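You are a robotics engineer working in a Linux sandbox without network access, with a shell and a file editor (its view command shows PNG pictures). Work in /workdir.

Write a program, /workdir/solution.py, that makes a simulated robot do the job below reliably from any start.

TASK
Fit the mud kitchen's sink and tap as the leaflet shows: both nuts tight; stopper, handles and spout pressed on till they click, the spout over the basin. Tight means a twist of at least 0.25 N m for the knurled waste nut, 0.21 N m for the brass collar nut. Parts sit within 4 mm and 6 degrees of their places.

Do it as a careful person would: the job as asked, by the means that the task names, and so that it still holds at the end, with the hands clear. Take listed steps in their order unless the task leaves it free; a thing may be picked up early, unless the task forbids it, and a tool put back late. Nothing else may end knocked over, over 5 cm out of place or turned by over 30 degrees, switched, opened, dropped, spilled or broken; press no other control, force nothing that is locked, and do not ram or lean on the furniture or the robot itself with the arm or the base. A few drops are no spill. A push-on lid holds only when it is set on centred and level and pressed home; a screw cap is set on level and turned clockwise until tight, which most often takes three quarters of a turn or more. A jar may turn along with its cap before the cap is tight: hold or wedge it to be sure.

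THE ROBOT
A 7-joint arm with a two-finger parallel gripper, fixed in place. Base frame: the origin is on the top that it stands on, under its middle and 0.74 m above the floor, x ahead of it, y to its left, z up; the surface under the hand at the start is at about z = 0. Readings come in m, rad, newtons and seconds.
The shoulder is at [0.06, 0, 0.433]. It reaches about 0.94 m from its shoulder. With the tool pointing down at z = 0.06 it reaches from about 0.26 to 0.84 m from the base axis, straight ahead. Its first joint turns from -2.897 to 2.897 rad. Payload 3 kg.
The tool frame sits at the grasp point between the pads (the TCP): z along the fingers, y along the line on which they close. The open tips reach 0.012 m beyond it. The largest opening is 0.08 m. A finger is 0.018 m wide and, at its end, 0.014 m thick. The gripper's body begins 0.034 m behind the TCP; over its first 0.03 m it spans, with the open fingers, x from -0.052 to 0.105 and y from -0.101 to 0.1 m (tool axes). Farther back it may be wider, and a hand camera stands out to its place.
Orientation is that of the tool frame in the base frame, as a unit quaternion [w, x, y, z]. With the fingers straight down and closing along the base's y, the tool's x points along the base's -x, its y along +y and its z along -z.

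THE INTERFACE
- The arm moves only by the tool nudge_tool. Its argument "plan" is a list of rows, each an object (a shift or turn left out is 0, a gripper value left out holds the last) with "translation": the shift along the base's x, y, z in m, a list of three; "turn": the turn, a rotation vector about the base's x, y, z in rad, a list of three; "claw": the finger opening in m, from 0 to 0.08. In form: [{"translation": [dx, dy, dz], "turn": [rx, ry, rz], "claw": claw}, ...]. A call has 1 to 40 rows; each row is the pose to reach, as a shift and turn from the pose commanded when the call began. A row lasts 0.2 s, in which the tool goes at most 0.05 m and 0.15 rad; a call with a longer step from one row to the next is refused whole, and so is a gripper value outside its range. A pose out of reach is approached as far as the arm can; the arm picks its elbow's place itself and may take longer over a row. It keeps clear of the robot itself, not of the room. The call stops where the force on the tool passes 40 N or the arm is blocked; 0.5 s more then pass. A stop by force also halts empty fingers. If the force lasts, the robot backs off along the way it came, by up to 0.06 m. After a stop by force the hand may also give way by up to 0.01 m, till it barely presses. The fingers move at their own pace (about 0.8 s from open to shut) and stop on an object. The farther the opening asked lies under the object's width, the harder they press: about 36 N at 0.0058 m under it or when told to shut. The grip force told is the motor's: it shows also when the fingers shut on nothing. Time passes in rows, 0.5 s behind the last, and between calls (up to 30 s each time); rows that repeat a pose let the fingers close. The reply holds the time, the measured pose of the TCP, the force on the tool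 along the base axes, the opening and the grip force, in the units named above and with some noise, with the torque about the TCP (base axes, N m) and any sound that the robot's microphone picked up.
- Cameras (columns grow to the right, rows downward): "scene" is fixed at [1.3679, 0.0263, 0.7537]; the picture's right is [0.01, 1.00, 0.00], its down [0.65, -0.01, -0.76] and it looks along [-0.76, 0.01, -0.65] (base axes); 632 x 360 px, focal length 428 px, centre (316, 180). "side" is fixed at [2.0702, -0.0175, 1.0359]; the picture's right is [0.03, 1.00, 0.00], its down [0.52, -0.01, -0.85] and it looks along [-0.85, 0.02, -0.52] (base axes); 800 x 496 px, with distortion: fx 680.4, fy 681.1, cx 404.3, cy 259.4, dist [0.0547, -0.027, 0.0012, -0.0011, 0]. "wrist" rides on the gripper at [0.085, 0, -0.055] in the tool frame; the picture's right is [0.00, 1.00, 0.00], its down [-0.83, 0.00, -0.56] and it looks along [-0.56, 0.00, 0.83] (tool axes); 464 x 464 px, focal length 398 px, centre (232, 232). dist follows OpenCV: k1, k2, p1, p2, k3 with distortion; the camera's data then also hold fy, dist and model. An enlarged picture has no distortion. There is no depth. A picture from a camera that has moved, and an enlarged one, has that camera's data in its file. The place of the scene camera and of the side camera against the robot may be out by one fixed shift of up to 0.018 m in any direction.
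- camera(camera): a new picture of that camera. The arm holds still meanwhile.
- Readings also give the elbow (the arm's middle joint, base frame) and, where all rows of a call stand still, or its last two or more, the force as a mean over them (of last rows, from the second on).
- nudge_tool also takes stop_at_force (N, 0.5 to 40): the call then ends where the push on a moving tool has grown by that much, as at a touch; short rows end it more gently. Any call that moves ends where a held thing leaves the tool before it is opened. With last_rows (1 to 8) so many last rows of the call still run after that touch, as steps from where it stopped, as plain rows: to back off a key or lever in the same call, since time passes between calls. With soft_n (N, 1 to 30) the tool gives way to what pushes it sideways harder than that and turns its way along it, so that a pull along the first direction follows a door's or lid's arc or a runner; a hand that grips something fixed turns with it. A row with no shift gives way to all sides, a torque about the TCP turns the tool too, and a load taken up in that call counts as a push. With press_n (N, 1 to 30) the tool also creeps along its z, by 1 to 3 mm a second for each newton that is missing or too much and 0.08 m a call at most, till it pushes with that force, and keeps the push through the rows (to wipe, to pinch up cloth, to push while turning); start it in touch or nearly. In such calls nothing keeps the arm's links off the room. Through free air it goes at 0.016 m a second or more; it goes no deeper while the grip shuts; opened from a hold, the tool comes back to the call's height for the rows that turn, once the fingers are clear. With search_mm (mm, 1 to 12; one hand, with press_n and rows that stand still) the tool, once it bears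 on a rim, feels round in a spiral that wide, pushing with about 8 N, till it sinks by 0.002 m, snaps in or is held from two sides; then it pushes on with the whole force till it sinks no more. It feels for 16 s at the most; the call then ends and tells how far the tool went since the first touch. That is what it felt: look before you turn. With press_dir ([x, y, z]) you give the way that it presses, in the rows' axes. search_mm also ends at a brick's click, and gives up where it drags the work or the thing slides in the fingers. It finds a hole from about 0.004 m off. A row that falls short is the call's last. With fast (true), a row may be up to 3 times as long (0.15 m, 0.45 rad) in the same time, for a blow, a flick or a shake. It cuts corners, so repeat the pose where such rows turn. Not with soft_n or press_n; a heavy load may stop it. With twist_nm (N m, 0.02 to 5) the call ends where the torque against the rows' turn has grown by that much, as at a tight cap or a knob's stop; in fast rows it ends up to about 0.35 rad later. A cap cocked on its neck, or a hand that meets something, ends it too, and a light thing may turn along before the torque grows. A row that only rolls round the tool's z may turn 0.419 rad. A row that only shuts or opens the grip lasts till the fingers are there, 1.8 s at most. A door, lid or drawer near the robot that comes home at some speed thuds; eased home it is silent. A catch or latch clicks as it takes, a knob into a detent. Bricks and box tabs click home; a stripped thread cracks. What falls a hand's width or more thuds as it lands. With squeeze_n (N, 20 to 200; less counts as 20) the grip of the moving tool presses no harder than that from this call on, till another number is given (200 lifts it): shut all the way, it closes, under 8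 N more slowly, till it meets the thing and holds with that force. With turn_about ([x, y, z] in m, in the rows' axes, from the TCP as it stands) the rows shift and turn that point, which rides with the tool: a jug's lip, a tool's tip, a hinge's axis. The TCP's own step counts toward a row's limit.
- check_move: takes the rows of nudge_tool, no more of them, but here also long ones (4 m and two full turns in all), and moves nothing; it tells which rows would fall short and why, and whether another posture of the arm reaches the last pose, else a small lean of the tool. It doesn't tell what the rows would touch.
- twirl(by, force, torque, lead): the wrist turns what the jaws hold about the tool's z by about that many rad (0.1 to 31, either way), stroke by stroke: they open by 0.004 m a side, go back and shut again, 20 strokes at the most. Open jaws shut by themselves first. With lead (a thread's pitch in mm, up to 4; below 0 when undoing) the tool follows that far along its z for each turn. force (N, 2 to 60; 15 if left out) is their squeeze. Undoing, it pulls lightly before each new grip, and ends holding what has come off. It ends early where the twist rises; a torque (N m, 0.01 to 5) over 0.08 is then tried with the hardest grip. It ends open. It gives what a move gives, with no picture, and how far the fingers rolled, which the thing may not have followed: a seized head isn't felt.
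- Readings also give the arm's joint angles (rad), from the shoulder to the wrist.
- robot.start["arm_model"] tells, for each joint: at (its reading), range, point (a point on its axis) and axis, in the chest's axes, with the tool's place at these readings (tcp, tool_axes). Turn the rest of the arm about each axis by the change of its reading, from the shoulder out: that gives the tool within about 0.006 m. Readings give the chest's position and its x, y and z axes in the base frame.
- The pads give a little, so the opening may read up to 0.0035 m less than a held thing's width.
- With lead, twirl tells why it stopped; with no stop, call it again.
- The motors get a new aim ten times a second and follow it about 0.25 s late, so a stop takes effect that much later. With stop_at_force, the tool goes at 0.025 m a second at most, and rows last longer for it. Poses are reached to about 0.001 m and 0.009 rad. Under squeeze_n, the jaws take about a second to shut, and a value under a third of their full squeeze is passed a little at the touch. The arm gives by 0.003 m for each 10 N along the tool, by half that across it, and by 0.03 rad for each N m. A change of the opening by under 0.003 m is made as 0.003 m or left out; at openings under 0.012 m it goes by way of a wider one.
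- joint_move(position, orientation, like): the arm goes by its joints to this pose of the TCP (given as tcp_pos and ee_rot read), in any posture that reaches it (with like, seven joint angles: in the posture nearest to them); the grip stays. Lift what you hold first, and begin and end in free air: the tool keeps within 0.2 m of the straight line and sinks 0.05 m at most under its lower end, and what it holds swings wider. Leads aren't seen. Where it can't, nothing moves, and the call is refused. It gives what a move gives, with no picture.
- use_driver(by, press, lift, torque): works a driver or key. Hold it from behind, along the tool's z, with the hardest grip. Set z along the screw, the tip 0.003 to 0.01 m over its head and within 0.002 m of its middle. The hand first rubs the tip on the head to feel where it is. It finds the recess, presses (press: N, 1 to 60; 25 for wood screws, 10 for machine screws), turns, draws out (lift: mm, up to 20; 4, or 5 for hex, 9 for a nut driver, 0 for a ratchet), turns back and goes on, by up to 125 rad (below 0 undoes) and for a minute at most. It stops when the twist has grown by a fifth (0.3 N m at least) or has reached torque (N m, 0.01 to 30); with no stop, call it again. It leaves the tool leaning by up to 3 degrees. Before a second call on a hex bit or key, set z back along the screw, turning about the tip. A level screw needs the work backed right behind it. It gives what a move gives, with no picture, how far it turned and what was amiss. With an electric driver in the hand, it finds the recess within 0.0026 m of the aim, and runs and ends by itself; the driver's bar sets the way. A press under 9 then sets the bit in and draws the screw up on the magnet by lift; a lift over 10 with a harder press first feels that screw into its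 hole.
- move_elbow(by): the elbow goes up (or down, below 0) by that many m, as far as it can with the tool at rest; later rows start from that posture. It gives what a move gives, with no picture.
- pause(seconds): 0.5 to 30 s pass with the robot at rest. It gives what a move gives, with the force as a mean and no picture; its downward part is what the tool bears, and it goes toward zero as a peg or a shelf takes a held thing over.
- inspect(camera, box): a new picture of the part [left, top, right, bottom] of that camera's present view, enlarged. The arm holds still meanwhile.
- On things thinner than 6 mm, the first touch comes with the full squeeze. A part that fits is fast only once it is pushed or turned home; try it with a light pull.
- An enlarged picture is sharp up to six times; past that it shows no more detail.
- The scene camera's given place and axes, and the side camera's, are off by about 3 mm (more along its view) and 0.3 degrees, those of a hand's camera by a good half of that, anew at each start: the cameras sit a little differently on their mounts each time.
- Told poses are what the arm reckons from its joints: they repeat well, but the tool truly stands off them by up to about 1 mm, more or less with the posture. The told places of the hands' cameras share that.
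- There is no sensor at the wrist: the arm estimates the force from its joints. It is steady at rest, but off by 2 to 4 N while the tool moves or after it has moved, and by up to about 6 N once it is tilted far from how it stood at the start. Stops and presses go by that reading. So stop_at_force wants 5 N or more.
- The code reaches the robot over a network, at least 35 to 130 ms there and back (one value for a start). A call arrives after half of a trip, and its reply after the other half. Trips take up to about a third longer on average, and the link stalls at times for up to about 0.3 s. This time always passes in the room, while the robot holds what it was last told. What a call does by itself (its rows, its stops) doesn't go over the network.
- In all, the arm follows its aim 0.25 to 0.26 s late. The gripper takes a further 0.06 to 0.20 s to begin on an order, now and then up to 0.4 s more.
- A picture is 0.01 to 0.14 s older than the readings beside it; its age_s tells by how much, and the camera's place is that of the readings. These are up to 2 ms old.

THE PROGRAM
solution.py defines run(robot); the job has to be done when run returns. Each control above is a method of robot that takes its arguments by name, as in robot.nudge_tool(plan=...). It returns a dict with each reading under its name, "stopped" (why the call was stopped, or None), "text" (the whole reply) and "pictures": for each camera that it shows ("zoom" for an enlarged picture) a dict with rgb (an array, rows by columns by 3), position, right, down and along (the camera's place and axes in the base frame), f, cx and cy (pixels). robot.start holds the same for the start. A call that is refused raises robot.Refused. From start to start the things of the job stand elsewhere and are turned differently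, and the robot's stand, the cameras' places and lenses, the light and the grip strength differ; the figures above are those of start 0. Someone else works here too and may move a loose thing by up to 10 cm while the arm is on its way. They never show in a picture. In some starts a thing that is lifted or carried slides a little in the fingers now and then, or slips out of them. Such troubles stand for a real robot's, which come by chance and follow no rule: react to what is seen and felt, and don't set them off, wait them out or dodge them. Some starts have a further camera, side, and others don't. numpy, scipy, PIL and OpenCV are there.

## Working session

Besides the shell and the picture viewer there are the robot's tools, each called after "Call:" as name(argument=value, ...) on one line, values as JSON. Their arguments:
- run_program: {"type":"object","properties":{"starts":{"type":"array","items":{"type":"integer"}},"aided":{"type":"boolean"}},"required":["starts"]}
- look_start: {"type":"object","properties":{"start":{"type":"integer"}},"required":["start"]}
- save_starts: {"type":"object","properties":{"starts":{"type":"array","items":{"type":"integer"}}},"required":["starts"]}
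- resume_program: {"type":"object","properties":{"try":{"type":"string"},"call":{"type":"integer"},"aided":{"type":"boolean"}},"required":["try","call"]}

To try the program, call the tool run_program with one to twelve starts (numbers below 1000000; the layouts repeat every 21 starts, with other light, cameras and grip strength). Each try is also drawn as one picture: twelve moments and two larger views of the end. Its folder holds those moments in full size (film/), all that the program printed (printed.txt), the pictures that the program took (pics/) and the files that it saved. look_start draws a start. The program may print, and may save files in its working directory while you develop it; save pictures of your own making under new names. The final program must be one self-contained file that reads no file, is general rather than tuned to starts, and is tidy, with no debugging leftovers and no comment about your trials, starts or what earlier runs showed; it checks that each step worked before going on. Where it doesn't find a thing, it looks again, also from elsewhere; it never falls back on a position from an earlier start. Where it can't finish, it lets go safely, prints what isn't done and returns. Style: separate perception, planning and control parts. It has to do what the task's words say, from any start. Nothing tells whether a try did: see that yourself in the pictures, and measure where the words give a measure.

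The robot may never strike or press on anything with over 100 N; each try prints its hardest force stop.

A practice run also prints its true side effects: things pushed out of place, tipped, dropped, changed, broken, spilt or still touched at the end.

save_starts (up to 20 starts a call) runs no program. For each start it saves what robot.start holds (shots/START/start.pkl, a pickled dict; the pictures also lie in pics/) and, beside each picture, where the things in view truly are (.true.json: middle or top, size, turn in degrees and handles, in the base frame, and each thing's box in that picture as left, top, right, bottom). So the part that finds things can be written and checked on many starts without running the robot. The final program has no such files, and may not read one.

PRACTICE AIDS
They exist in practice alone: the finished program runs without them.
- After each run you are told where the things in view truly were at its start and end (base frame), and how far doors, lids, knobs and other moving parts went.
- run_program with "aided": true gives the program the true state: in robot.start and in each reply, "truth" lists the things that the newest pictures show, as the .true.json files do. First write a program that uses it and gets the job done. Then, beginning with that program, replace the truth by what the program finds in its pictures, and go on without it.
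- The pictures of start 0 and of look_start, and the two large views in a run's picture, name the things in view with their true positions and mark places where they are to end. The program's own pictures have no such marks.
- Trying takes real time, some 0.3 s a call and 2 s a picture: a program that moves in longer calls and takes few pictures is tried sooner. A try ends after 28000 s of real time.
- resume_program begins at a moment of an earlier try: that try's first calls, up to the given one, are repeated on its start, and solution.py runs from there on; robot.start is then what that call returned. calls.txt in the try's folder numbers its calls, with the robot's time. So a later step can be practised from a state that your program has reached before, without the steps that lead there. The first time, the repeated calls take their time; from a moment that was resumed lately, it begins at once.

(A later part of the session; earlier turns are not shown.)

View /workdir/v.png

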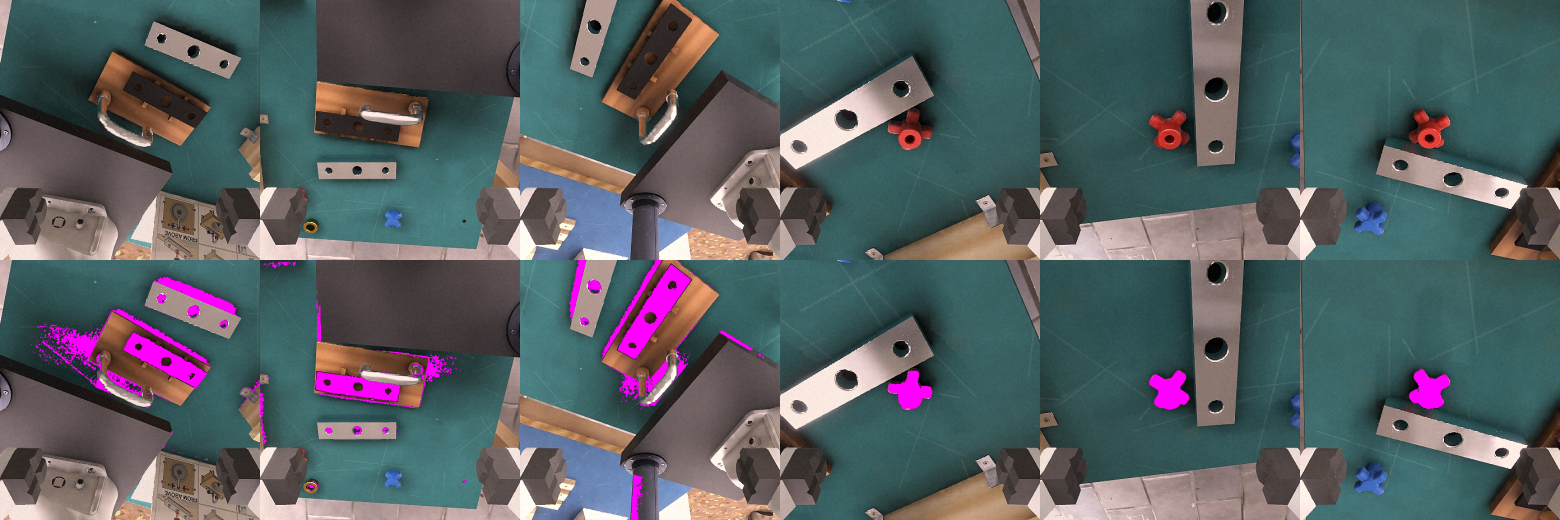

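```bash
cd /workdir; ls; wc -l src/*.py; cat src/e_planning.py
```

```text
dev
m_scene0.png
m_scene1.png
pics
runs
shots
solution.py
src
start0
tools_show.py
v.png
v0.png
  250 src/a_geometry.py
  155 src/b_world.py
  234 src/c_perception.py
  308 src/d_finders.py
  333 src/e_planning.py
  149 src/g_control.py
  419 src/h_job.py
 1848 total


# ======================================================================================
# Planning
# ======================================================================================

class Kinematics:
    """The arm's joints, for whole stacks of postures. The elbow is always planned upright."""

    def __init__(self, start):
        model = start["arm_model"]
        chest = np.array(start["chest position"])
        self.zero, self.limits = np.array(model["at"]), np.array(model["range"])
        self.points, self.axes = np.array(model["point"]) + chest, unit(np.array(model["axis"]))
        self.tool = tool_pose(start)
        self.shoulder = self.points[0]

    def forward(self, joints):
        """The tool's poses, and each joint's axis and a point on it."""
        turn, shift = np.tile(np.eye(3), (len(joints), 1, 1)), np.zeros((len(joints), 3))
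        axes, points = [], []
        for axis, point, angle in zip(self.axes, self.points, (joints - self.zero).T):
            axes.append(turn @ axis)
            points.append(turn @ point + shift)
            turn = turn @ Rotation.from_rotvec(np.outer(angle, axis)).as_matrix()
            shift = points[-1] - turn @ point
        frames = np.tile(np.eye(4), (len(joints), 1, 1))
        frames[:, :3, :3], frames[:, :3, 3] = turn, shift
        return frames @ self.tool, np.stack(axes, 1), np.stack(points, 1)

    def azimuth(self, points):
        return np.arctan2(points[..., 1] - self.shoulder[1], points[..., 0] - self.shoulder[0])

    def solve(self, tools):
        """Joints for each tool pose, and how far they stay from their ends (below 0: out of reach)."""
        tools = np.asarray(tools)
        azimuth = self.azimuth(place(tools) - 0.21 * tools[:, :3, 2])
        middle = self.limits[6].mean()
        roll = middle + wrap(azimuth - np.arctan2(-tools[:, 0, 1], tools[:, 1, 1]) - middle)
        joints = np.c_[azimuth, np.tile([0.4, 0, 2.0, 0, 0.8], (len(tools), 1)), roll]
        for _ in range(30):
            reached, axes, points = self.forward(joints)
            turn = Rotation.from_matrix(tools[:, :3, :3] @ np.swapaxes(reached[:, :3, :3], 1, 2)).as_rotvec()
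            error = np.c_[place(tools) - place(reached), turn]
            if np.abs(error).max() < 1e-4:
                break
            slopes = np.concatenate([np.cross(axes, place(reached)[:, None] - points), axes], 2)
            slopes[:, 2] = 0
            step = slopes @ np.linalg.solve(np.swapaxes(slopes, 1, 2) @ slopes + 2e-4 * np.eye(6), error[..., None])
            joints += step[..., 0] / np.maximum(1, np.abs(step).max(1) / 0.4)
        joints[:, 6] = middle + wrap(joints[:, 6] - middle)
        slack = np.minimum(joints - self.limits[:, 0], self.limits[:, 1] - joints)
        slack[:, 3] = np.minimum(slack[:, 3], joints[:, 3] - STRAIGHTEST_ELBOW)
        return joints, np.where(np.abs(error).max(1) < 5e-4, slack.min(1), -1.0)

    def link_balls(self, joints):
        """Middles of balls of LINK_RADIUS that cover the forearm and the wrist."""
        tools, axes, points = self.forward(joints)
        elbow, wrist, across = points[:, 3], points[:, 5], axes[:, 5]
        balls = [wrist + share * (elbow - wrist) + side * across
                 for share in (0, 0.15, 0.3, 0.45) for side in (-0.005, 0.07)]
        balls += [wrist + share * (elbow - wrist) for share in (0.6, 0.8, 1)]
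        balls += [place(tools) - back * tools[:, :3, 2] for back in (0.17, 0.21, 0.24)]
        return np.stack(balls, 1)


def tool_pose(reading):
    w, x, y, z = reading["ee_rot"]
    return pose(reading["tcp_pos"], Rotation.from_quat([x, y, z, w]).as_rotvec())


STRAIGHTEST_ELBOW = 0.54
LINK_RADIUS = 0.06
JOINT_SLACK = 0.06
FAR = 0.08                # clearances beyond this are not told apart
PATH_CLEARANCE = 0.02
HAND_SKIN = np.vstack([solid.skin(10 * MM) for solid in HAND])
NO_LOAD = np.zeros((0, 3))


def hand_skin(opening, load=NO_LOAD):
    return np.vstack([HAND_SKIN, load] + [solid.skin(5 * MM) for solid in finger_solids(opening)])


GRIP_GAP = -0.5 * MM
APPROACH = 0.06           # from this far back the hand looks at a part before it takes it
LIFT = 0.04
HOVER = 0.015             # from this far over its seat a part is lined up
BASIN_WALL = 0.245        # its slope
FINGERTIP = 0.012
LEANS = np.array([hand_down((0, 0, 0), 0, pitch, roll) for pitch in np.arange(-0.7, 1.01, 0.1)
                  for roll in (0, -0.25, 0.25, -0.7, 0.7)])


def grips(name):
    """The ways to hold a part from above: a cost and the tool's pose in the part's frame."""
    height = PARTS[name].grip * MM
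    leans = (0, 0.2, -0.2, 0.4, -0.4, 0.6, -0.6, 0.8, -0.8)
    around = np.arange(0, 2 * np.pi, np.pi / 12)
    if name == "basin":
        return [(4 * abs(lean), level((0, 0, 0), turn) @ hand_down((0.0766, 0, height), -side * np.pi / 2, lean,
                                                                   side * BASIN_WALL))
                for turn in around for side in (-1, 1) for lean in leans[:5]]
    if name == "spout":
        riser = [(3 * abs(lean), hand_down((0.002, 0, height), yaw, lean * np.cos(yaw)))
                 for yaw in (0, np.pi) for lean in leans if lean >= 0]
        return riser + [(1.5 + abs(lean) + abs(roll), hand_down((0.048, 0, 0.1075), yaw, lean, roll))
                        for yaw in (0, np.pi) for lean in leans[:7] for roll in leans]
    yaws = {"gasket": (0, np.pi), "bridge": (0, np.pi)}.get(name, around[3::6] if "handle" in name else around)
    shifts = {"gasket": (0, 0.05, -0.05, 0.062, -0.062), "bridge": (0, 0.03, -0.03)}.get(name, (0,))
    highest = SHAPES[name].skin()[:, 2].max() + FINGERTIP - 3.5 * MM
    rises = [0] + [rise for rise in (0.0035, 0.007) if height + rise <= highest]
    return [(3 * abs(lean) + 10 * abs(shift) + 300 * rise,
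             hand_down((shift, 0, height + rise + FINGERTIP * (np.cos(lean) - 1) + 0.0095 * abs(np.sin(lean))),
                       yaw, lean))
            for yaw in yaws for shift in shifts for lean in leans for rise in rises]


def side_grips(name):
    """The ways to hold a part that has fallen over, from all round each line that it can be pinched on."""
    height = SHAPES[name].top
    plate = [pose((x, y, height / 2), turn) for x in (-0.029, 0.029)
             for y, turn in ((0, (0, 0, 0)), (-0.009, np.pi / 2 * EX), (0.009, np.pi / 2 * EX))]
    cross = [level(z * UP, yaw) for z in (0.006, 0.02) for yaw in (np.pi / 4, -np.pi / 4)]
    pinches = {"basin": [], "gasket": plate, "bridge": plate, "red handle": cross, "blue handle": cross,
               "stopper": [pose(0.0095 * UP)],
               "spout": [level(0.052 * UP, np.pi / 2), pose((0.048, 0, 0.1075), np.pi / 2 * EX)]}
    return [(50 * back + 30 * abs(pinch[0, 3]),
             pinch @ level((0, 0, 0), turn) @ pose(turn=lean * EY) @ pose(-back * UP))
            for pinch in pinches.get(name, [pose(height / 2 * UP)]) for turn in (0, np.pi)
            for lean in np.arange(0, 2 * np.pi, np.pi / 18) for back in (0.001, 0.005, 0.008)]


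def rough_grips(name, frame):
    """Level grips on a small part from every side, however it lies. They only serve to move it."""
    middle, radius = SHAPES[name].ball
    return [(10 + abs(lean) + 100 * rise, inv(frame) @ hand_down(spot(frame, *middle) + rise * UP, yaw, lean))
            for yaw in np.arange(0, 2 * np.pi, np.pi / 8) for lean in (0, 0.3, 0.6, 0.9) for rise in (0.003, 0.009)
            if radius < 0.035]


def is_upright(name, grip):
    """Whether the tool stands on the part's axis and holds it well, as it must for turning or pressing it."""
    return (tilt_of(grip) < 0.05 and apart(place(grip), 0) < (5 if name == "spout" else 2.5) * MM
            and grip[2, 3] / MM < PARTS[name].grip + 3)


def unrest(name, frames):
    """The angle between the poses and the way that the part should be set down: the spout flat, the others upright."""
    up = frames[..., 2, 1 if name == "spout" else 2]
    return np.arccos(np.clip(np.abs(up) if name == "spout" or SHAPES[name].reversible else up, -1, 1))


def ways_to_set_down(name, grip):
    """For a part in that grip: the cost, and the tool's pose over the origin, for each lean of the hand.

    The part comes as near to the table as the hand lets it."""
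    load = carry(inv(grip), SHAPES[name].skin())
    part_low = carry(LEANS, load)[..., 2].min(1)
    hand_low = carry(LEANS, hand_skin(PARTS[name].opening * MM))[..., 2].min(1)
    fall = (part_low - hand_low + 2 * MM).clip(0)
    costs = unrest(name, LEANS @ inv(grip)) + 30 * fall + 0.1 * np.arccos(-LEANS[:, 2, 2]) ** 2
    tools = LEANS.copy()
    tools[:, :3, 3] = -carry(LEANS, load).mean(1) * (1, 1, 0) + np.outer(fall - part_low, UP)
    return costs, tools


class Planner:
    def __init__(self, start):
        self.arm = Kinematics(start)

    def clearance(self, joints, skin, solids):
        """For each posture, the gap between the solids and the hand's skin or the arm."""
        tools = self.arm.forward(joints)[0]
        hand = distance_to(list(solids) + ROBOT_STAND, carry(tools, skin), FAR).min(1)
        links = distance_to([*solids, TABLE], self.arm.link_balls(joints), FAR + LINK_RADIUS).min(1)
        return np.minimum(hand, links - LINK_RADIUS)

    def via(self, tool, height):
        """Joints that hold the tool at the height, as nearly over its place as they can."""
        outward = heading(self.arm.azimuth(place(tool)))
        rise = max(0, height - tool[2, 3]) * UP
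        shifts = sorted(np.arange(-0.24, 0.25, 0.02), key=abs)
        joints, slack = self.arm.solve([shifted(tool, rise + shift * outward) for shift in shifts])
        return joints[np.argmax(np.minimum(slack, 0.3))]

    def route(self, start, goal, skin, solids):
        """Tool poses from start to goal, with their clearances, over the lowest way that is free."""
        ends, slack = self.arm.solve([start, goal])
        if slack[1] < 0:
            raise Trouble("a place is out of reach")
        gaps = self.clearance(ends, skin, solids)
        lowest = min(start[2, 3], goal[2, 3])
        best = None
        for height in [None] + list(np.arange(lowest + 0.03, 0.52, 0.035)):
            stations = ends if height is None else [ends[0], self.via(start, height), self.via(goal, height), ends[1]]
            joints = np.vstack([np.linspace(a, b, 2 + int(np.abs(b - a).max() / 0.03))[:-1]
                                for a, b in zip(stations, stations[1:])] + [ends[1]])
            tools = self.arm.forward(joints)[0]
            gap = self.clearance(joints, skin, solids)
            needed = np.min([g - MM + 0.15 * norm(place(tools) - place(end), axis=1)
                             for g, end in zip(gaps, (start, goal))], axis=0).clip(max=PATH_CLEARANCE)
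            spare = (gap - needed).min()
            if best is None or spare > best[0]:
                best = spare, gap.min(), tools, gap
            if spare >= 0:
                break
        spare, least, tools, gap = best
        if spare < 0 and least < min(5 * MM, gaps.min() - MM):
            raise Trouble("no way is free")
        tools[-1] = goal
        return tools, gap

    def choose(self, options, skin, solids, gap, accept=lambda index: True):
        """The index of the best of the options (cost, tool poses) that is in reach, clear of
        the solids by the gap and accepted; None if there is none."""
        if not options:
            return None
        counts = np.cumsum([0] + [len(tools) for _, tools in options])
        joints, slack = self.arm.solve([tool for _, tools in options for tool in tools])
        slack = np.minimum.reduceat(slack, counts[:-1])
        costs = np.array([cost for cost, _ in options]) + 2 * ramp(slack, 0.3, 0) ** 2
        best, lowest = None, np.inf
        for index in np.argsort(costs):
            if slack[index] >= JOINT_SLACK and costs[index] < lowest:
                least = self.clearance(joints[counts[index]:counts[index + 1]], skin, solids).min()
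                cost = costs[index] + ramp(least, gap + 0.015, gap)
                if least >= gap and cost < lowest and accept(index):
                    best, lowest = index, cost
        return best

    def effort(self, start, tools):
        """A small cost for the way that the joints have to go."""
        joints = self.arm.solve([start, *tools])[0]
        return 0.1 * np.abs(joints[1:] - joints[0]).max(1)

    def nearest(self, start, tools, skin, solids):
        """Of like tool poses, the one that suits the arm best."""
        best = self.choose([(effort, [tool]) for effort, tool in zip(self.effort(start, tools), tools)], skin, solids, 0)
        if best is None:
            raise Trouble("a place is out of reach")
        return tools[best]

    def viewpoint(self, start, mount, target, distance, solids, screens, bearing=None, slant=0.0):
        """A tool pose whose camera looks at the target from the distance: if it can, along the
        bearing and slanted that much from straight down."""
        tools, costs = [], []
        camera_tilt = tilt_of(mount)
        for yaw in np.arange(0, 2 * np.pi, np.pi / 8) + (bearing or 0.0):
            for lean in slant + np.array([0, -0.2, 0.2, -0.4, 0.4]):
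                tool = hand_down((0, 0, 0), yaw, camera_tilt - lean)
                camera = tool @ mount
                tools.append(shifted(tool, target - distance * camera[:3, 2] - place(camera)))
                costs.append(3 * abs(lean - slant) + (0 if bearing is None else 1.5 * abs(wrap(yaw - bearing))))
        costs = costs + self.effort(start, tools)

        def in_sight(index):
            sight = np.linspace(target, place(tools[index] @ mount), 40)[10:]
            return distance_to(screens + ROBOT_STAND, sight, 0.01).min() >= 0.01

        best = self.choose([(c, [t]) for c, t in zip(costs, tools)], hand_skin(0.08), solids, PATH_CLEARANCE, in_sight)
        if best is None:
            raise Trouble("no viewpoint is in reach")
        return tools[best]

    def grip(self, start, scene, name, choices, accept):
        """The best of the grips (cost, tool pose in the part's frame) that takes the part where it lies
        and is accepted; None if there is none."""
        frame, opening = scene.parts[name], PARTS[name].opening * MM
        skin = hand_skin(opening)
        choices = [(cost, grip) for cost, grip in choices if carry(frame @ grip, skin)[:, 2].min() > GRIP_GAP]
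        tools = [frame @ grip for _, grip in choices]
        options = [(cost + effort, [tool, tool @ pose(-APPROACH * UP), shifted(tool, LIFT * UP)])
                   for (cost, _), effort, tool in zip(choices, self.effort(start, tools), tools)]
        solids = [solid for solid in scene.solids(name) if solid is not TABLE]
        best = self.choose(options, skin, solids, GRIP_GAP, lambda index: accept(tools[index], choices[index][1]))
        return None if best is None else choices[best][1]

    def grip_to_fix(self, start, scene, name):
        choices = [(cost, grip) for cost, grip in grips(name) if is_upright(name, grip)]
        return self.grip(start, scene, name, choices, lambda tool, grip: True)

    def grip_to_set_on(self, start, scene, name):
        fallen = scene.parts[name][2, 2] < np.cos(0.5)
        if fallen and name not in ("basin", "spout"):
            return None
        return self.grip(start, scene, name, self.fallen_grips(scene, name) if fallen else grips(name),
                         lambda tool, grip: self.seat(tool, scene, name, grip) is not None)

    def grip_to_set_down(self, start, scene, name):
        choices = [(cost + 5 * ways_to_set_down(name, grip)[0].min(), grip)
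                   for cost, grip in self.fallen_grips(scene, name)]
        return self.grip(start, scene, name, choices,
                         lambda tool, grip: self.rest(tool, scene, name, grip) is not None)

    @staticmethod
    def fallen_grips(scene, name):
        """The grips that come from above, close about level and keep the open hand off the part."""
        frame, skin = scene.parts[name], SHAPES[name].skin(4 * MM)
        hand = HAND + finger_solids(PARTS[name].opening * MM)
        choices = side_grips(name) + rough_grips(name, frame) or grips(name)
        return [(cost + 0.3 * tilt_of(frame @ grip) ** 2, grip) for cost, grip in choices
                if (frame @ grip)[2, 2] < -np.cos(1.1) and abs((frame @ grip)[2, 1]) < 0.6
                and distance_to(hand, carry(inv(grip), skin), 0.01).min() > 2 * MM]

    def rest(self, start, scene, name, grip):
        """The tool's pose that sets the held part down on a free spot of the table; None if there is none."""
        costs, tools = ways_to_set_down(name, grip)
        options = []
        for point in scene.bare_spots:
            awkward = 2 * abs(apart(point, self.arm.shoulder) - 0.55)
            for index in np.argsort(costs)[:4]:
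                for turn in np.arange(-np.pi, np.pi, np.pi / 4):
                    tool = level(point, self.arm.azimuth(point) + turn) @ tools[index]
                    options.append((5 * costs[index] + awkward + 0.3 * abs(np.sin(turn)),
                                    [tool, tool @ pose(-0.05 * UP), shifted(tool, LIFT * UP)]))
        skin = hand_skin(PARTS[name].opening * MM, carry(inv(grip), SHAPES[name].skin()))
        best = self.choose(options, skin, [solid for solid in scene.solids(name) if solid is not TABLE], 0.012)
        return None if best is None else options[best][1][0]

    def seat(self, start, scene, name, grip):
        """Of the part's like poses on its seat, the one that suits the arm best; None if none does."""
        part = PARTS[name]
        turns = np.arange(0, 2 * np.pi - 0.01, SHAPES[name].period or np.pi / 8)
        cant = pose(turn=part.cant * unit(np.cross(place(grip), UP)))
        seats = [scene.seat(name, part.set_on) @ level((0, 0, 0), turn) @ cant for turn in turns]
        rise = (part.over - part.set_on) * MM + HOVER
        efforts = self.effort(start, [seat @ grip for seat in seats])
        options = [(effort, [shifted(seat @ grip, height * UP) for height in (0.004, rise)])
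                   for effort, seat in zip(efforts, seats)]
        opening = part.width if name == "basin" else part.opening
        best = self.choose(options, hand_skin(opening * MM), scene.solids(name), 0)
        return None if best is None else seats[best]
```

```bash
cd /workdir; cat src/g_control.py src/h_job.py
```

```text
# ======================================================================================
# Control
# ======================================================================================

ARM_GIVE = 0.3 * MM       # along the tool, for each newton


class Hand:
    """The robot's controls, in poses. `aim` is the pose that was last commanded."""

    def __init__(self, robot):
        self.robot = robot
        self.reading = robot.start
        self.aim = self.tool
        picture = robot.start["pictures"]["wrist"]
        axes = Rotation.from_matrix(np.c_[picture["right"], picture["down"], picture["along"]])
        self.mount = inv(self.tool) @ pose(picture["position"], axes.as_rotvec())
        self.clicks = 0

    @property
    def tool(self):
        return tool_pose(self.reading)

    @property
    def opening(self):
        return self.reading["gripper_width"]

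    @property
    def push(self):
        """The force that the tool bears on with, along the fingers."""
        return -self.tool[:3, 2] @ self.reading["wrist_force"]

    def call(self, control, **arguments):
        try:
            self.reading = getattr(self.robot, control)(**arguments)
        except self.robot.Refused as refusal:
            raise Trouble(f"{control} was refused: {refusal}") from None
        self.clicks += any(sound in str(self.reading.get("heard", "")) for sound in ("snap", "click"))
        return self.reading["stopped"]

    def look(self):
        self.call("pause", seconds=0.5)
        return View(self.robot.camera(camera="wrist")["pictures"]["wrist"], self.tool, self.opening, self.mount)

    def rows(self, tools, claw=None):
        grip = {} if claw is None else {"claw": float(claw)}
        return [{"translation": (place(tool) - place(self.aim)).tolist(),
                 "turn": turn_between(self.aim, tool).tolist(), **grip} for tool in tools]

    def run(self, tools, claw=None, **options):
        """Runs through the poses, one row each. Returns why it was stopped, if it was."""
        tools = list(tools)
        while tools:
            count = 1
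            while count < min(40, len(tools)) and norm(turn_between(self.aim, tools[count])) < 2.6:
                count += 1
            stopped = self.call("nudge_tool", plan=self.rows(tools[:count], claw), **options)
            self.aim, tools = tools[count - 1], tools[count:]
            if stopped or "out of reach" in self.reading["text"]:
                self.aim = self.tool
                return stopped or "out of reach"
        return None

    def line(self, goal, step, claw=None, **options):
        """Goes straight to the goal, by at most that step in each row."""
        count = max(norm(place(goal) - place(self.aim)) / step, norm(turn_between(self.aim, goal)) / 0.08)
        shares = np.linspace(0, 1, 2 + int(count))[1:]
        return self.run([blend(self.aim, goal, share) for share in shares], claw, **options)

    def glide(self, goal, step=0.015, claw=None):
        """A straight move through air that is known to be free."""
        stopped = self.line(goal, step, claw)
        if stopped:
            raise Trouble(f"a move was stopped: {stopped}")

    def follow(self, tools, gaps, claw=None):
        """Follows a planned route, the more slowly the nearer it passes things."""
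        steps = np.clip(0.008 + 0.45 * gaps, 0.01, 0.04)
        rows, last = [], self.aim
        for tool, ahead, step in zip(tools, tools[1:], steps):
            if norm(place(ahead) - place(last)) > step or norm(turn_between(last, ahead)) > 3.2 * step:
                rows.append(tool)
                last = tool
        stopped = self.run(rows + list(tools[-1:]), claw)
        if stopped:
            raise Trouble(f"a move was stopped: {stopped}")

    def right_elbow(self, joints):
        """Brings the arm into the given posture, or at least its elbow up, with the tool where it is."""
        x, y, z, w = Rotation.from_matrix(self.aim[:3, :3]).as_quat().tolist()
        try:
            stopped = self.call("joint_move", position=place(self.aim).tolist(), orientation=[w, x, y, z],
                                like=joints.tolist())
        except Trouble:
            stopped = self.call("move_elbow", by=0.2)
        if stopped:
            raise Trouble(f"a move was stopped: {stopped}")

    def lower(self, goal, step, force):
        """Goes down step by step until the tool is at the goal, taking out the arm's sideways
        error on the way. Returns False if it meets that force first."""
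        for _ in range(40):
            way = place(goal) - place(self.tool)
            if way[2] > -0.7 * MM:
                return True
            change = np.r_[0.6 * way[:2], max(way[2], -step), 0.6 * turn_between(self.tool, goal)]
            if self.line(moved(self.aim, pose(place(self.aim)), change), 0.004, stop_at_force=force):
                return False
            if self.push > force + 2:
                return False
        return False

    def sink(self, depth, force, step=0.004):
        """Goes straight down by the depth, or until the force grows by that much."""
        return self.line(shifted(self.aim, -depth * UP), step, stop_at_force=force)

    def rise(self, height):
        self.glide(shifted(self.aim, height * UP), 0.008)

    def fingers(self, opening):
        if abs(opening - self.opening) > MM or opening == 0:
            self.run([self.aim] * 4, opening)

    def press(self, force):
        """Pushes on along the fingers with that force."""
        self.run([self.aim] * 8, press_n=force)
        self.aim = self.tool

    def yield_to_force(self):
        """Moves with whatever presses on the tool."""
        for _ in range(4):
            force = np.array(self.reading["wrist_force"])
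            if norm(force) > 10:
                self.run([shifted(self.aim, 0.4 * ARM_GIVE * force)] * 2)

    def ease(self):
        """Takes back the push along the fingers, so that they can open without a jolt."""
        for _ in range(4):
            if self.push > 6:
                self.run([self.aim @ pose(-0.8 * ARM_GIVE * (self.push - 2) * UP)] * 2)
        self.aim = self.tool

    def twirl(self, torque, lead):
        """Turns a nut down its thread. Returns why it was stopped, if it was."""
        stopped = self.call("twirl", by=25, force=15, torque=torque, lead=lead)
        self.aim = self.tool
        return stopped


# ======================================================================================
# The job
# ======================================================================================

ATTEMPTS = 9
TOUCH = 7                 # the growth of the force that counts as a touch
SNAG = 15                 # and as being caught
ROOM = 0.04               # the clearance at which the fingers and the elbow may move freely
THREAD_LEAD = 1.5
PRESSES = (12, 20, 26, 30)
TIGHT_FIT = 28            # the most that the gasket is pushed with
# Where along the gasket, the hand's yaw, the opening, and from which height to which (mm).
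GASKET_PUSHES = ((0, np.pi / 2, 0.034, 135, 120.3), (0.032, 0, 0.004, 124, 112), (-0.032, 0, 0.004, 119, 112))
# How far a part may be off its expected pose at the first look before a grip, and at the second.
ON_TABLE = (0.006, 0.006, 0, 0, 0, 0.08), (0.002, 0.002, 0, 0, 0, 0.02)
ON_SEAT = (0.0012, 0.0012, 0.003, 0.03, 0.03, 0.1), (0.0005, 0.0005, 0.001, 0.01, 0.01, 0.02)
SURVEY_SPOTS = ((-0.08, -0.33), (-0.2, 0.0), (-0.06, 0.3))
SPARE_SPOTS = ((0.05, -0.35), (-0.22, -0.45), (-0.2, 0.3), (0.05, 0.35), (-0.1, 0.5))


class Fitter:
    def __init__(self, robot):
        self.hand, self.planner, self.scene = Hand(robot), Planner(robot.start), Scene()
        self.held = None          # the name of the part in the fingers
        self.grip = None          # the tool's pose in that part's frame
        self.first_grip = None    # what that was when the part was taken

    # ---- moving and looking ----

    def travel(self, goal, opening=None):
        """Goes to the goal by a free way. Where there is room it sets the elbow upright and
        changes the opening."""
        hand = self.hand
        hand.aim = hand.tool
        load = carry(inv(self.grip), SHAPES[self.held].skin()) if self.held else NO_LOAD
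        skin = hand_skin(hand.opening, load if opening is None else hand_skin(opening))
        tools, gaps = self.planner.route(hand.aim, goal, skin, self.scene.solids(self.held))
        roomy = np.flatnonzero(gaps >= ROOM)
        if len(roomy):
            first, last = roomy[0] if opening is not None else 0, roomy[-1] + 1
            hand.follow(tools[:first], gaps)
            hand.follow(tools[first:last], gaps[first:], opening)
            if abs(hand.reading["joint angles"][2]) > 0.25:
                hand.right_elbow(self.planner.arm.solve([hand.aim])[0][0])
            tools, gaps = tools[last:], gaps[last:]
        hand.follow(tools, gaps)
        if opening is not None:
            hand.fingers(opening)

    def view(self, target, distance, bearing=None, slant=0.0):
        self.travel(self.planner.viewpoint(self.hand.aim, self.hand.mount, target, distance, self.scene.solids(),
                                           self.scene.screens(), bearing, slant), 0.08)
        return self.hand.look()

    def views(self, targets, *viewpoint):
        """Pictures of those of the targets that can be looked at."""
        for target in targets:
            try:
                yield self.view(target, *viewpoint)
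            except Trouble as trouble:
                print(f"a view is left out: {trouble}")

    def survey(self):
        """Finds the worktop, the leaflet and the parts, and calibrates the camera on the way."""
        scene, hand = self.scene, self.hand
        sweep = [radius * heading(np.radians(angle)) for radius in (0.52, 0.68)
                 for angle in (30, 0, -35, 60, -65, 95, -95)]
        worktop = next((frame for frame in map(find_worktop, self.views(sweep, 0.58)) if frame is not None), None)
        if worktop is None:
            raise Trouble("the worktop is not to be seen")
        scene.set_worktop(worktop)

        overview = list(self.views([spot(worktop, *at) for at in SURVEY_SPOTS], 0.56))
        leaflet, support = find_leaflet(overview, worktop)
        note("leaflet", support, leaflet)
        if support < 0.5:
            overview += self.views([spot(worktop, -0.25, y) for y in (-0.25, 0.25)], 0.62)
            leaflet, support = find_leaflet(overview, worktop)
        scene.others["leaflet"] = LEAFLET.solids_at(leaflet)
        scene.others["unexplored"] = [box((-2000, 2000), (-2000, 2000), (0, 135))]

        middle = spot(worktop, -0.07, 0, DECK * MM)
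        around = [self.view(middle, 0.27, yaw_of(worktop) + k * np.pi / 2, 0.55) for k in range(4)]
        worktop, hand.mount = calibrate(around + overview, worktop, hand.mount)
        note("calibrated", worktop, hand.mount)
        scene.set_worktop(worktop)

        missing = [name for name in PARTS if not scene.find_handed_out(name, overview)]
        for view in self.views([spot(worktop, *at) for at in SPARE_SPOTS if missing], 0.45):
            missing = [name for name in missing if not scene.find_handed_out(name, [view])]
            if not missing:
                break
        del scene.others["unexplored"]

    def search(self, name):
        """Looks for a part afresh: on its seat or in the basin if it was last there, then round
        where it was, then all over the table."""
        scene = self.scene
        scene.lose(name)
        near = [scene.last_seen[name] * (1, 1, 0)] if name in scene.last_seen else []
        if near and apart(near[0], place(scene.seat(name))) < 0.04 and self.inspect(name):
            return
        if near and apart(near[0], place(scene.worktop)) < 0.1 and self.look_into_basin(name):
            return
        examined = []
        for view in self.views(near + [spot(scene.worktop, *at) for at in SURVEY_SPOTS + SPARE_SPOTS], 0.45):
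            if name == "gasket":      # the board may have been moved, with the spout on it
                scene.find_handed_out("spout", [view])
            for lead in scene.leads(name, view)[:3]:
                if all(apart(lead, other) > 0.025 for other in examined):
                    examined.append(lead)
                    if self.examine(name, lead):
                        return
        raise Trouble(f"the {name} is not to be seen")

    def examine(self, name, target):
        """Looks at a place from three sides, to see whether the part lies there and how."""
        distance, outward = 0.18 + 1.7 * SHAPES[name].ball[1], self.planner.arm.azimuth(target)
        views = []
        for turn in (-2, 0, 2):
            views += self.views([target], distance, outward + turn, 0.5)
        return len(views) > 1 and self.scene.find_stray(name, target, views)

    def look_into_basin(self, name):
        """Steel on steel shows only by its edges."""
        scene = self.scene
        if name != "waste nut":
            return False
        floor = scene.seat("seal")
        view = self.view(place(floor), 0.25)
        scene.parts[name] = floor
        if not scene.confirm(name, [view], (0.004, 0.004, 0.002, 0.1, 0.1, 0), (0.045, 0.045, 0, 0, 0, 0)):
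            del scene.parts[name]
        return name in scene.parts

    # ---- taking, carrying and letting go ----

    def take(self, name, planners):
        """Closes the fingers on a part, wherever it is by then, in the first grip that one of the
        planners finds. Returns which of them it was."""
        scene, hand, part = self.scene, self.hand, PARTS[name]
        for _ in range(4):
            plans = ((planner, planner(hand.aim, scene, name)) for planner in planners)
            planner, grip = next((plan for plan in plans if plan[1] is not None), (None, None))
            if grip is None:
                scene.lose(name)
                raise Trouble(f"the {name} cannot be gripped where it lies")
            far, near = ON_SEAT if scene.is_set_on(name) else ON_TABLE
            planned = scene.parts[name] @ grip
            self.travel(planned @ pose(-APPROACH * UP), part.opening * MM)
            if not scene.confirm(name, [hand.look()], far):
                scene.lose(name)
                raise Trouble(f"the {name} is no longer where it was")
            tool = scene.parts[name] @ grip
            if norm(place(tool) - place(planned)) > 0.004:
                continue
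            hand.glide(tool @ pose(-0.04 * UP), 0.01)
            stopped = hand.line(tool, 0.005, stop_at_force=TOUCH + 3)
            if stopped or not scene.confirm(name, [hand.look()], near):
                hand.glide(tool @ pose(-APPROACH * UP), 0.008)
                continue
            if apart(place(scene.parts[name] @ grip), place(hand.tool)) > 1.2 * MM:
                hand.aim = hand.tool
                hand.glide(scene.parts[name] @ grip, 0.004)
            hand.fingers(part.width * MM if name == "seal" else 0)
            self.held, self.grip = name, inv(scene.parts[name]) @ hand.tool
            self.first_grip = droop(self.grip) if name == "basin" else self.grip
            self.check_hold()
            return planner
        scene.lose(name)
        raise Trouble(f"the fingers do not get at the {name}")

    def check_hold(self, view=None):
        """Empty fingers shut. They are not shut on the soft seal, so that it has to be seen."""
        name, frame = self.held, self.hand.tool @ inv(self.grip)
        self.scene.parts[name] = frame
        if self.hand.opening < 2 * MM or name == "seal" and view and colour_share(SHAPES[name], frame, view) < 0.25:
            self.held = None
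            self.scene.lose(name)
            raise Trouble(f"the {name} is not in the fingers")

    def measure_hold(self):
        """Sees how the part sits in the fingers."""
        name, view = self.held, self.hand.look()
        self.check_hold(view)
        frame = self.scene.parts[name] = view.tool @ inv(self.first_grip)
        if name == "seal":
            self.scene.parts[name] = frame @ level((0, 0, 0), yaw_of(self.first_grip))
            seen = self.scene.confirm(name, [view], (0.004, 0.0003, 0.001, 0, 0.03, 0), (0.005, 0, 0.003, 0, 0.1, 0),
                                      view.tool, SQUEEZED_SEAL)
        else:
            roll = 0.12 if name == "spout" else 0.04
            seen = self.scene.confirm(name, [view], (0.003, 0.001, 0.003, 0.03, 0.06, 0.02),
                                      (0.007, 0.001, 0.007, roll, 0.15, 0.03), view.tool)
        if not seen:
            raise Trouble(f"the {name} is not seen in the fingers")
        self.grip = inv(self.scene.parts[name]) @ view.tool

    def release(self, name):
        """Opens the fingers, if they hold the part, and draws them back."""
        hand = self.hand
        if self.held:
            hand.ease()
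            self.held, self.scene.parts[name] = None, hand.tool @ inv(self.grip)
            opening = min(PARTS[name].opening * MM, hand.opening + 0.03)
            if hand.opening < opening:
                sag = (opening - hand.opening) / 2 * abs(hand.aim[2, 1])
                hand.run([shifted(hand.aim, sag * UP)] * 4, opening)
            away = UP if name == "basin" else -hand.aim[:3, 2]
            if hand.line(shifted(hand.aim, 0.05 * away), 0.005, stop_at_force=SNAG):
                raise Trouble(f"the fingers are caught at the {name}")

    def set_down(self):
        """Sets the held part on a free spot of the table, as nearly upright as the grip allows."""
        name, hand = self.held, self.hand
        tool = self.planner.rest(hand.aim, self.scene, name, self.grip)
        if tool is None:
            raise Trouble(f"there is no room to set the {name} down")
        self.travel(shifted(tool, LIFT * UP))
        self.check_hold()
        hand.sink(LIFT + MM, TOUCH, 0.003)
        note("set down", name, unrest(name, hand.tool @ inv(self.grip)), tilt_of(hand.tool), hand.tool @ inv(self.grip) @ (0, 0, 0, 1))
        self.release(name)
        self.scene.lose(name)

    def height(self):
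        """Of the held part's foot over the table, in mm."""
        return (inv(self.scene.worktop) @ self.hand.tool @ inv(self.grip))[2, 3] / MM

    def set_on(self, name):
        """Carries the held part over its seat, lines it up and lowers it until it rests."""
        scene, hand, part = self.scene, self.hand, PARTS[name]
        seat = self.planner.seat(hand.aim, scene, name, self.grip)
        if seat is None:
            self.set_down()
            raise Trouble(f"the {name} cannot be brought to its seat in this grip")

        def tool_at(height):
            return shifted(seat, (height - part.set_on) * MM * UP) @ self.grip

        self.travel(tool_at(part.over + HOVER / MM))
        self.measure_hold()
        if hand.lower(tool_at(part.entry + 1.5), ((part.over - part.entry) * MM + HOVER) / 4.4, TOUCH):
            depth = (self.height() - part.set_on + (0 if name == "seal" else 7)) * MM
            if name == "basin":     # the outer finger has to stay above the deck
                depth = carry(hand.tool, hand_skin(hand.opening))[:, 2].min() - (DECK + 3) * MM
            hand.sink(depth, TOUCH)
        scene.parts[name] = hand.tool @ inv(self.grip)
        note("set on", name, self.height(), place(inv(seat) @ scene.parts[name]) / MM)
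        if self.height() > part.set_on + 3:
            raise Trouble(f"the {name} does not go onto its seat")

    # ---- fixing ----

    def hold_upright(self, name):
        """Holds a part that is set on with the tool on its axis."""
        if not (self.held and is_upright(name, self.grip)):
            self.release(name)
            self.take(name, [self.planner.grip_to_fix])
            self.hand.aim = self.hand.tool
            self.hand.glide(self.true_to_seat(name, self.height()), 0.002)

    def true_to_seat(self, name, height):
        """The tool's pose that has the held part on the axis of its seat, at that height."""
        seat, period = self.scene.seat(name, height), SHAPES[name].period
        turn = yaw_of(inv(seat) @ self.hand.tool @ inv(self.grip))
        return seat @ level((0, 0, 0), turn - wrap(turn, period) if period else turn) @ self.grip

    def screw(self, name):
        part = PARTS[name]
        self.hold_upright(name)
        self.hand.press(10)
        for _ in range(6):
            stopped = self.hand.twirl(part.torque, THREAD_LEAD)
            if stopped:
                break
        note("screwed", name, self.height(), stopped)
        self.release(name)
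        if "torque asked" not in str(stopped):
            raise Trouble(f"the {name} is not tight")

    def click(self, name):
        self.hold_upright(name)
        for force in PRESSES:
            self.hand.press(force)
            if self.hand.clicks:
                break
        note("clicked", name, self.height(), force, self.hand.clicks)
        self.release(name)
        if not self.hand.clicks:
            raise Trouble(f"the {name} has not clicked")

    def flatten(self, name):
        """The gasket is a tight fit. It is guided past the stems' shoulders by its middle and
        then pushed down with the fingertips: astride the post, and last on either side of it."""
        scene, hand = self.scene, self.hand
        if self.held or scene.offset(name)[1] > 0.022:
            self.hold_upright(name)
            lowest = GASKET_PUSHES[0][-1] - self.grip[2, 3] / MM
            hand.lower(self.true_to_seat(name, max(114, lowest)), 0.002, TIGHT_FIT)
            note("pushed", self.height())
            self.measure_hold()
            if scene.offset(name)[1] > 0.024 or scene.offset(name)[2] > 0.08:
                raise Trouble("the gasket sticks on the stems")
            self.release(name)
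        for along, yaw, opening, start, end in GASKET_PUSHES:
            tools = [scene.seat(name, 175) @ hand_down((along, 0, 0), yaw + turn) for turn in (0, np.pi)]
            above = self.planner.nearest(hand.aim, tools, hand_skin(opening), scene.solids(name))
            self.travel(above, opening)
            hand.sink((175 - start) * MM, TOUCH, 0.005)
            hand.lower(shifted(above, (end - 175) * MM * UP), 0.003, TIGHT_FIT)
            note("flatten", hand.tool[2, 3], hand.push)
            hand.glide(above, 0.012)
        scene.parts[name] = scene.seat(name)

    def centre(self, name):
        """Lets the basin drop in. If it lies on top of the drain, pushes it over from inside."""
        scene, hand = self.scene, self.hand
        if self.held:
            return self.release(name)
        way = place(scene.seat(name)) - place(scene.parts[name])
        frame = level(place(scene.worktop), np.arctan2(way[1], way[0]))
        tools = [frame @ hand_down((0.045, 0, 0.135), yaw) for yaw in (0, np.pi)]
        above = self.planner.nearest(hand.aim, tools, hand_skin(0.004), scene.solids())
        self.travel(above, 0.004)
        hand.sink(0.021, TOUCH)
        hand.line(shifted(hand.aim, 0.024 * frame[:3, 0]), 0.002, stop_at_force=12)
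        hand.glide(above, 0.006)

    # ---- the steps ----

    def inspect(self, name):
        """Looks whether a part is on its seat, and how it sits there."""
        part, scene = PARTS[name], self.scene
        seat = scene.seat(name, (part.seat[2] + part.set_on) / 2)
        distance = 0.3 if name in ("basin", "gasket", "bridge", "spout") else 0.2
        view = self.view(spot(seat, z=SHAPES[name].top / 2), distance, slant=0.6)
        scene.parts[name] = seat
        rise = ((part.set_on - part.seat[2]) / 2 + 3) * MM
        if not scene.confirm(name, [view], (0.003, 0.003, 0.004, 0.05, 0.05, 0.05), (0.003, 0.003, rise, 0, 0, 0)):
            scene.lose(name)
            return False
        note("inspect", name, scene.offset(name))
        return True

    def attempt(self, name):
        """Fits the part. One that has fallen over or lies awkwardly is only set down properly.
        Returns whether the part is home."""
        scene, planner = self.scene, self.planner
        if name not in scene.parts:
            self.search(name)
        if not self.held and not scene.is_set_on(name):
            purpose = self.take(name, [planner.grip_to_set_on, planner.grip_to_set_down])
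            self.hand.rise(LIFT)
            self.hand.clicks = 0
            if purpose == planner.grip_to_set_down:
                self.set_down()
                return False
            self.measure_hold()
        if self.held:
            self.set_on(name)
        getattr(self, PARTS[name].fixing)(name)
        return self.inspect(name) and scene.is_home(name)

    def install(self, name):
        troubled = False
        for _ in range(ATTEMPTS):
            try:
                if troubled:
                    self.recover()
                troubled = False
                if self.attempt(name):
                    return
            except Trouble as trouble:
                print(f"{trouble}; trying again")
                troubled = self.held is not None or not troubled
        raise Trouble(f"the {name} could not be fitted")

    def recover(self):
        """Lifts the hand clear. A part that sits badly in the fingers is set down."""
        self.hand.yield_to_force()
        self.hand.line(shifted(self.hand.aim, 0.04 * UP), 0.005, stop_at_force=TIGHT_FIT)
        if self.held:
            try:
                self.measure_hold()
            except Trouble as trouble:
                print(trouble)
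                if self.held:
                    self.set_down()

    def give_up(self):
        """Leaves the hand empty and clear of the work, as far as that can be done safely."""
        try:
            self.recover()
            if self.held:
                self.set_down()
            self.hand.line(shifted(self.hand.aim, 0.05 * UP), 0.005, stop_at_force=TOUCH + 3)
        except Trouble as trouble:
            print(f"the hand stays where it is: {trouble}")


def droop(grip):
    """Held by its wall, the basin sags a little on the far side."""
    side = np.sign(place(grip) @ grip[:3, 1])
    return grip @ pose(turn=(side * 0.087, 0, 0))


def run(robot):
    fitter, to_do = Fitter(robot), list(PARTS)
    try:
        fitter.survey()
        while to_do:
            fitter.install(to_do[0])
            print(f"the {to_do.pop(0)} is fitted")
    except Trouble as trouble:
        print(f"{trouble}; not done: {', '.join(to_do)}")
        fitter.give_up()
```

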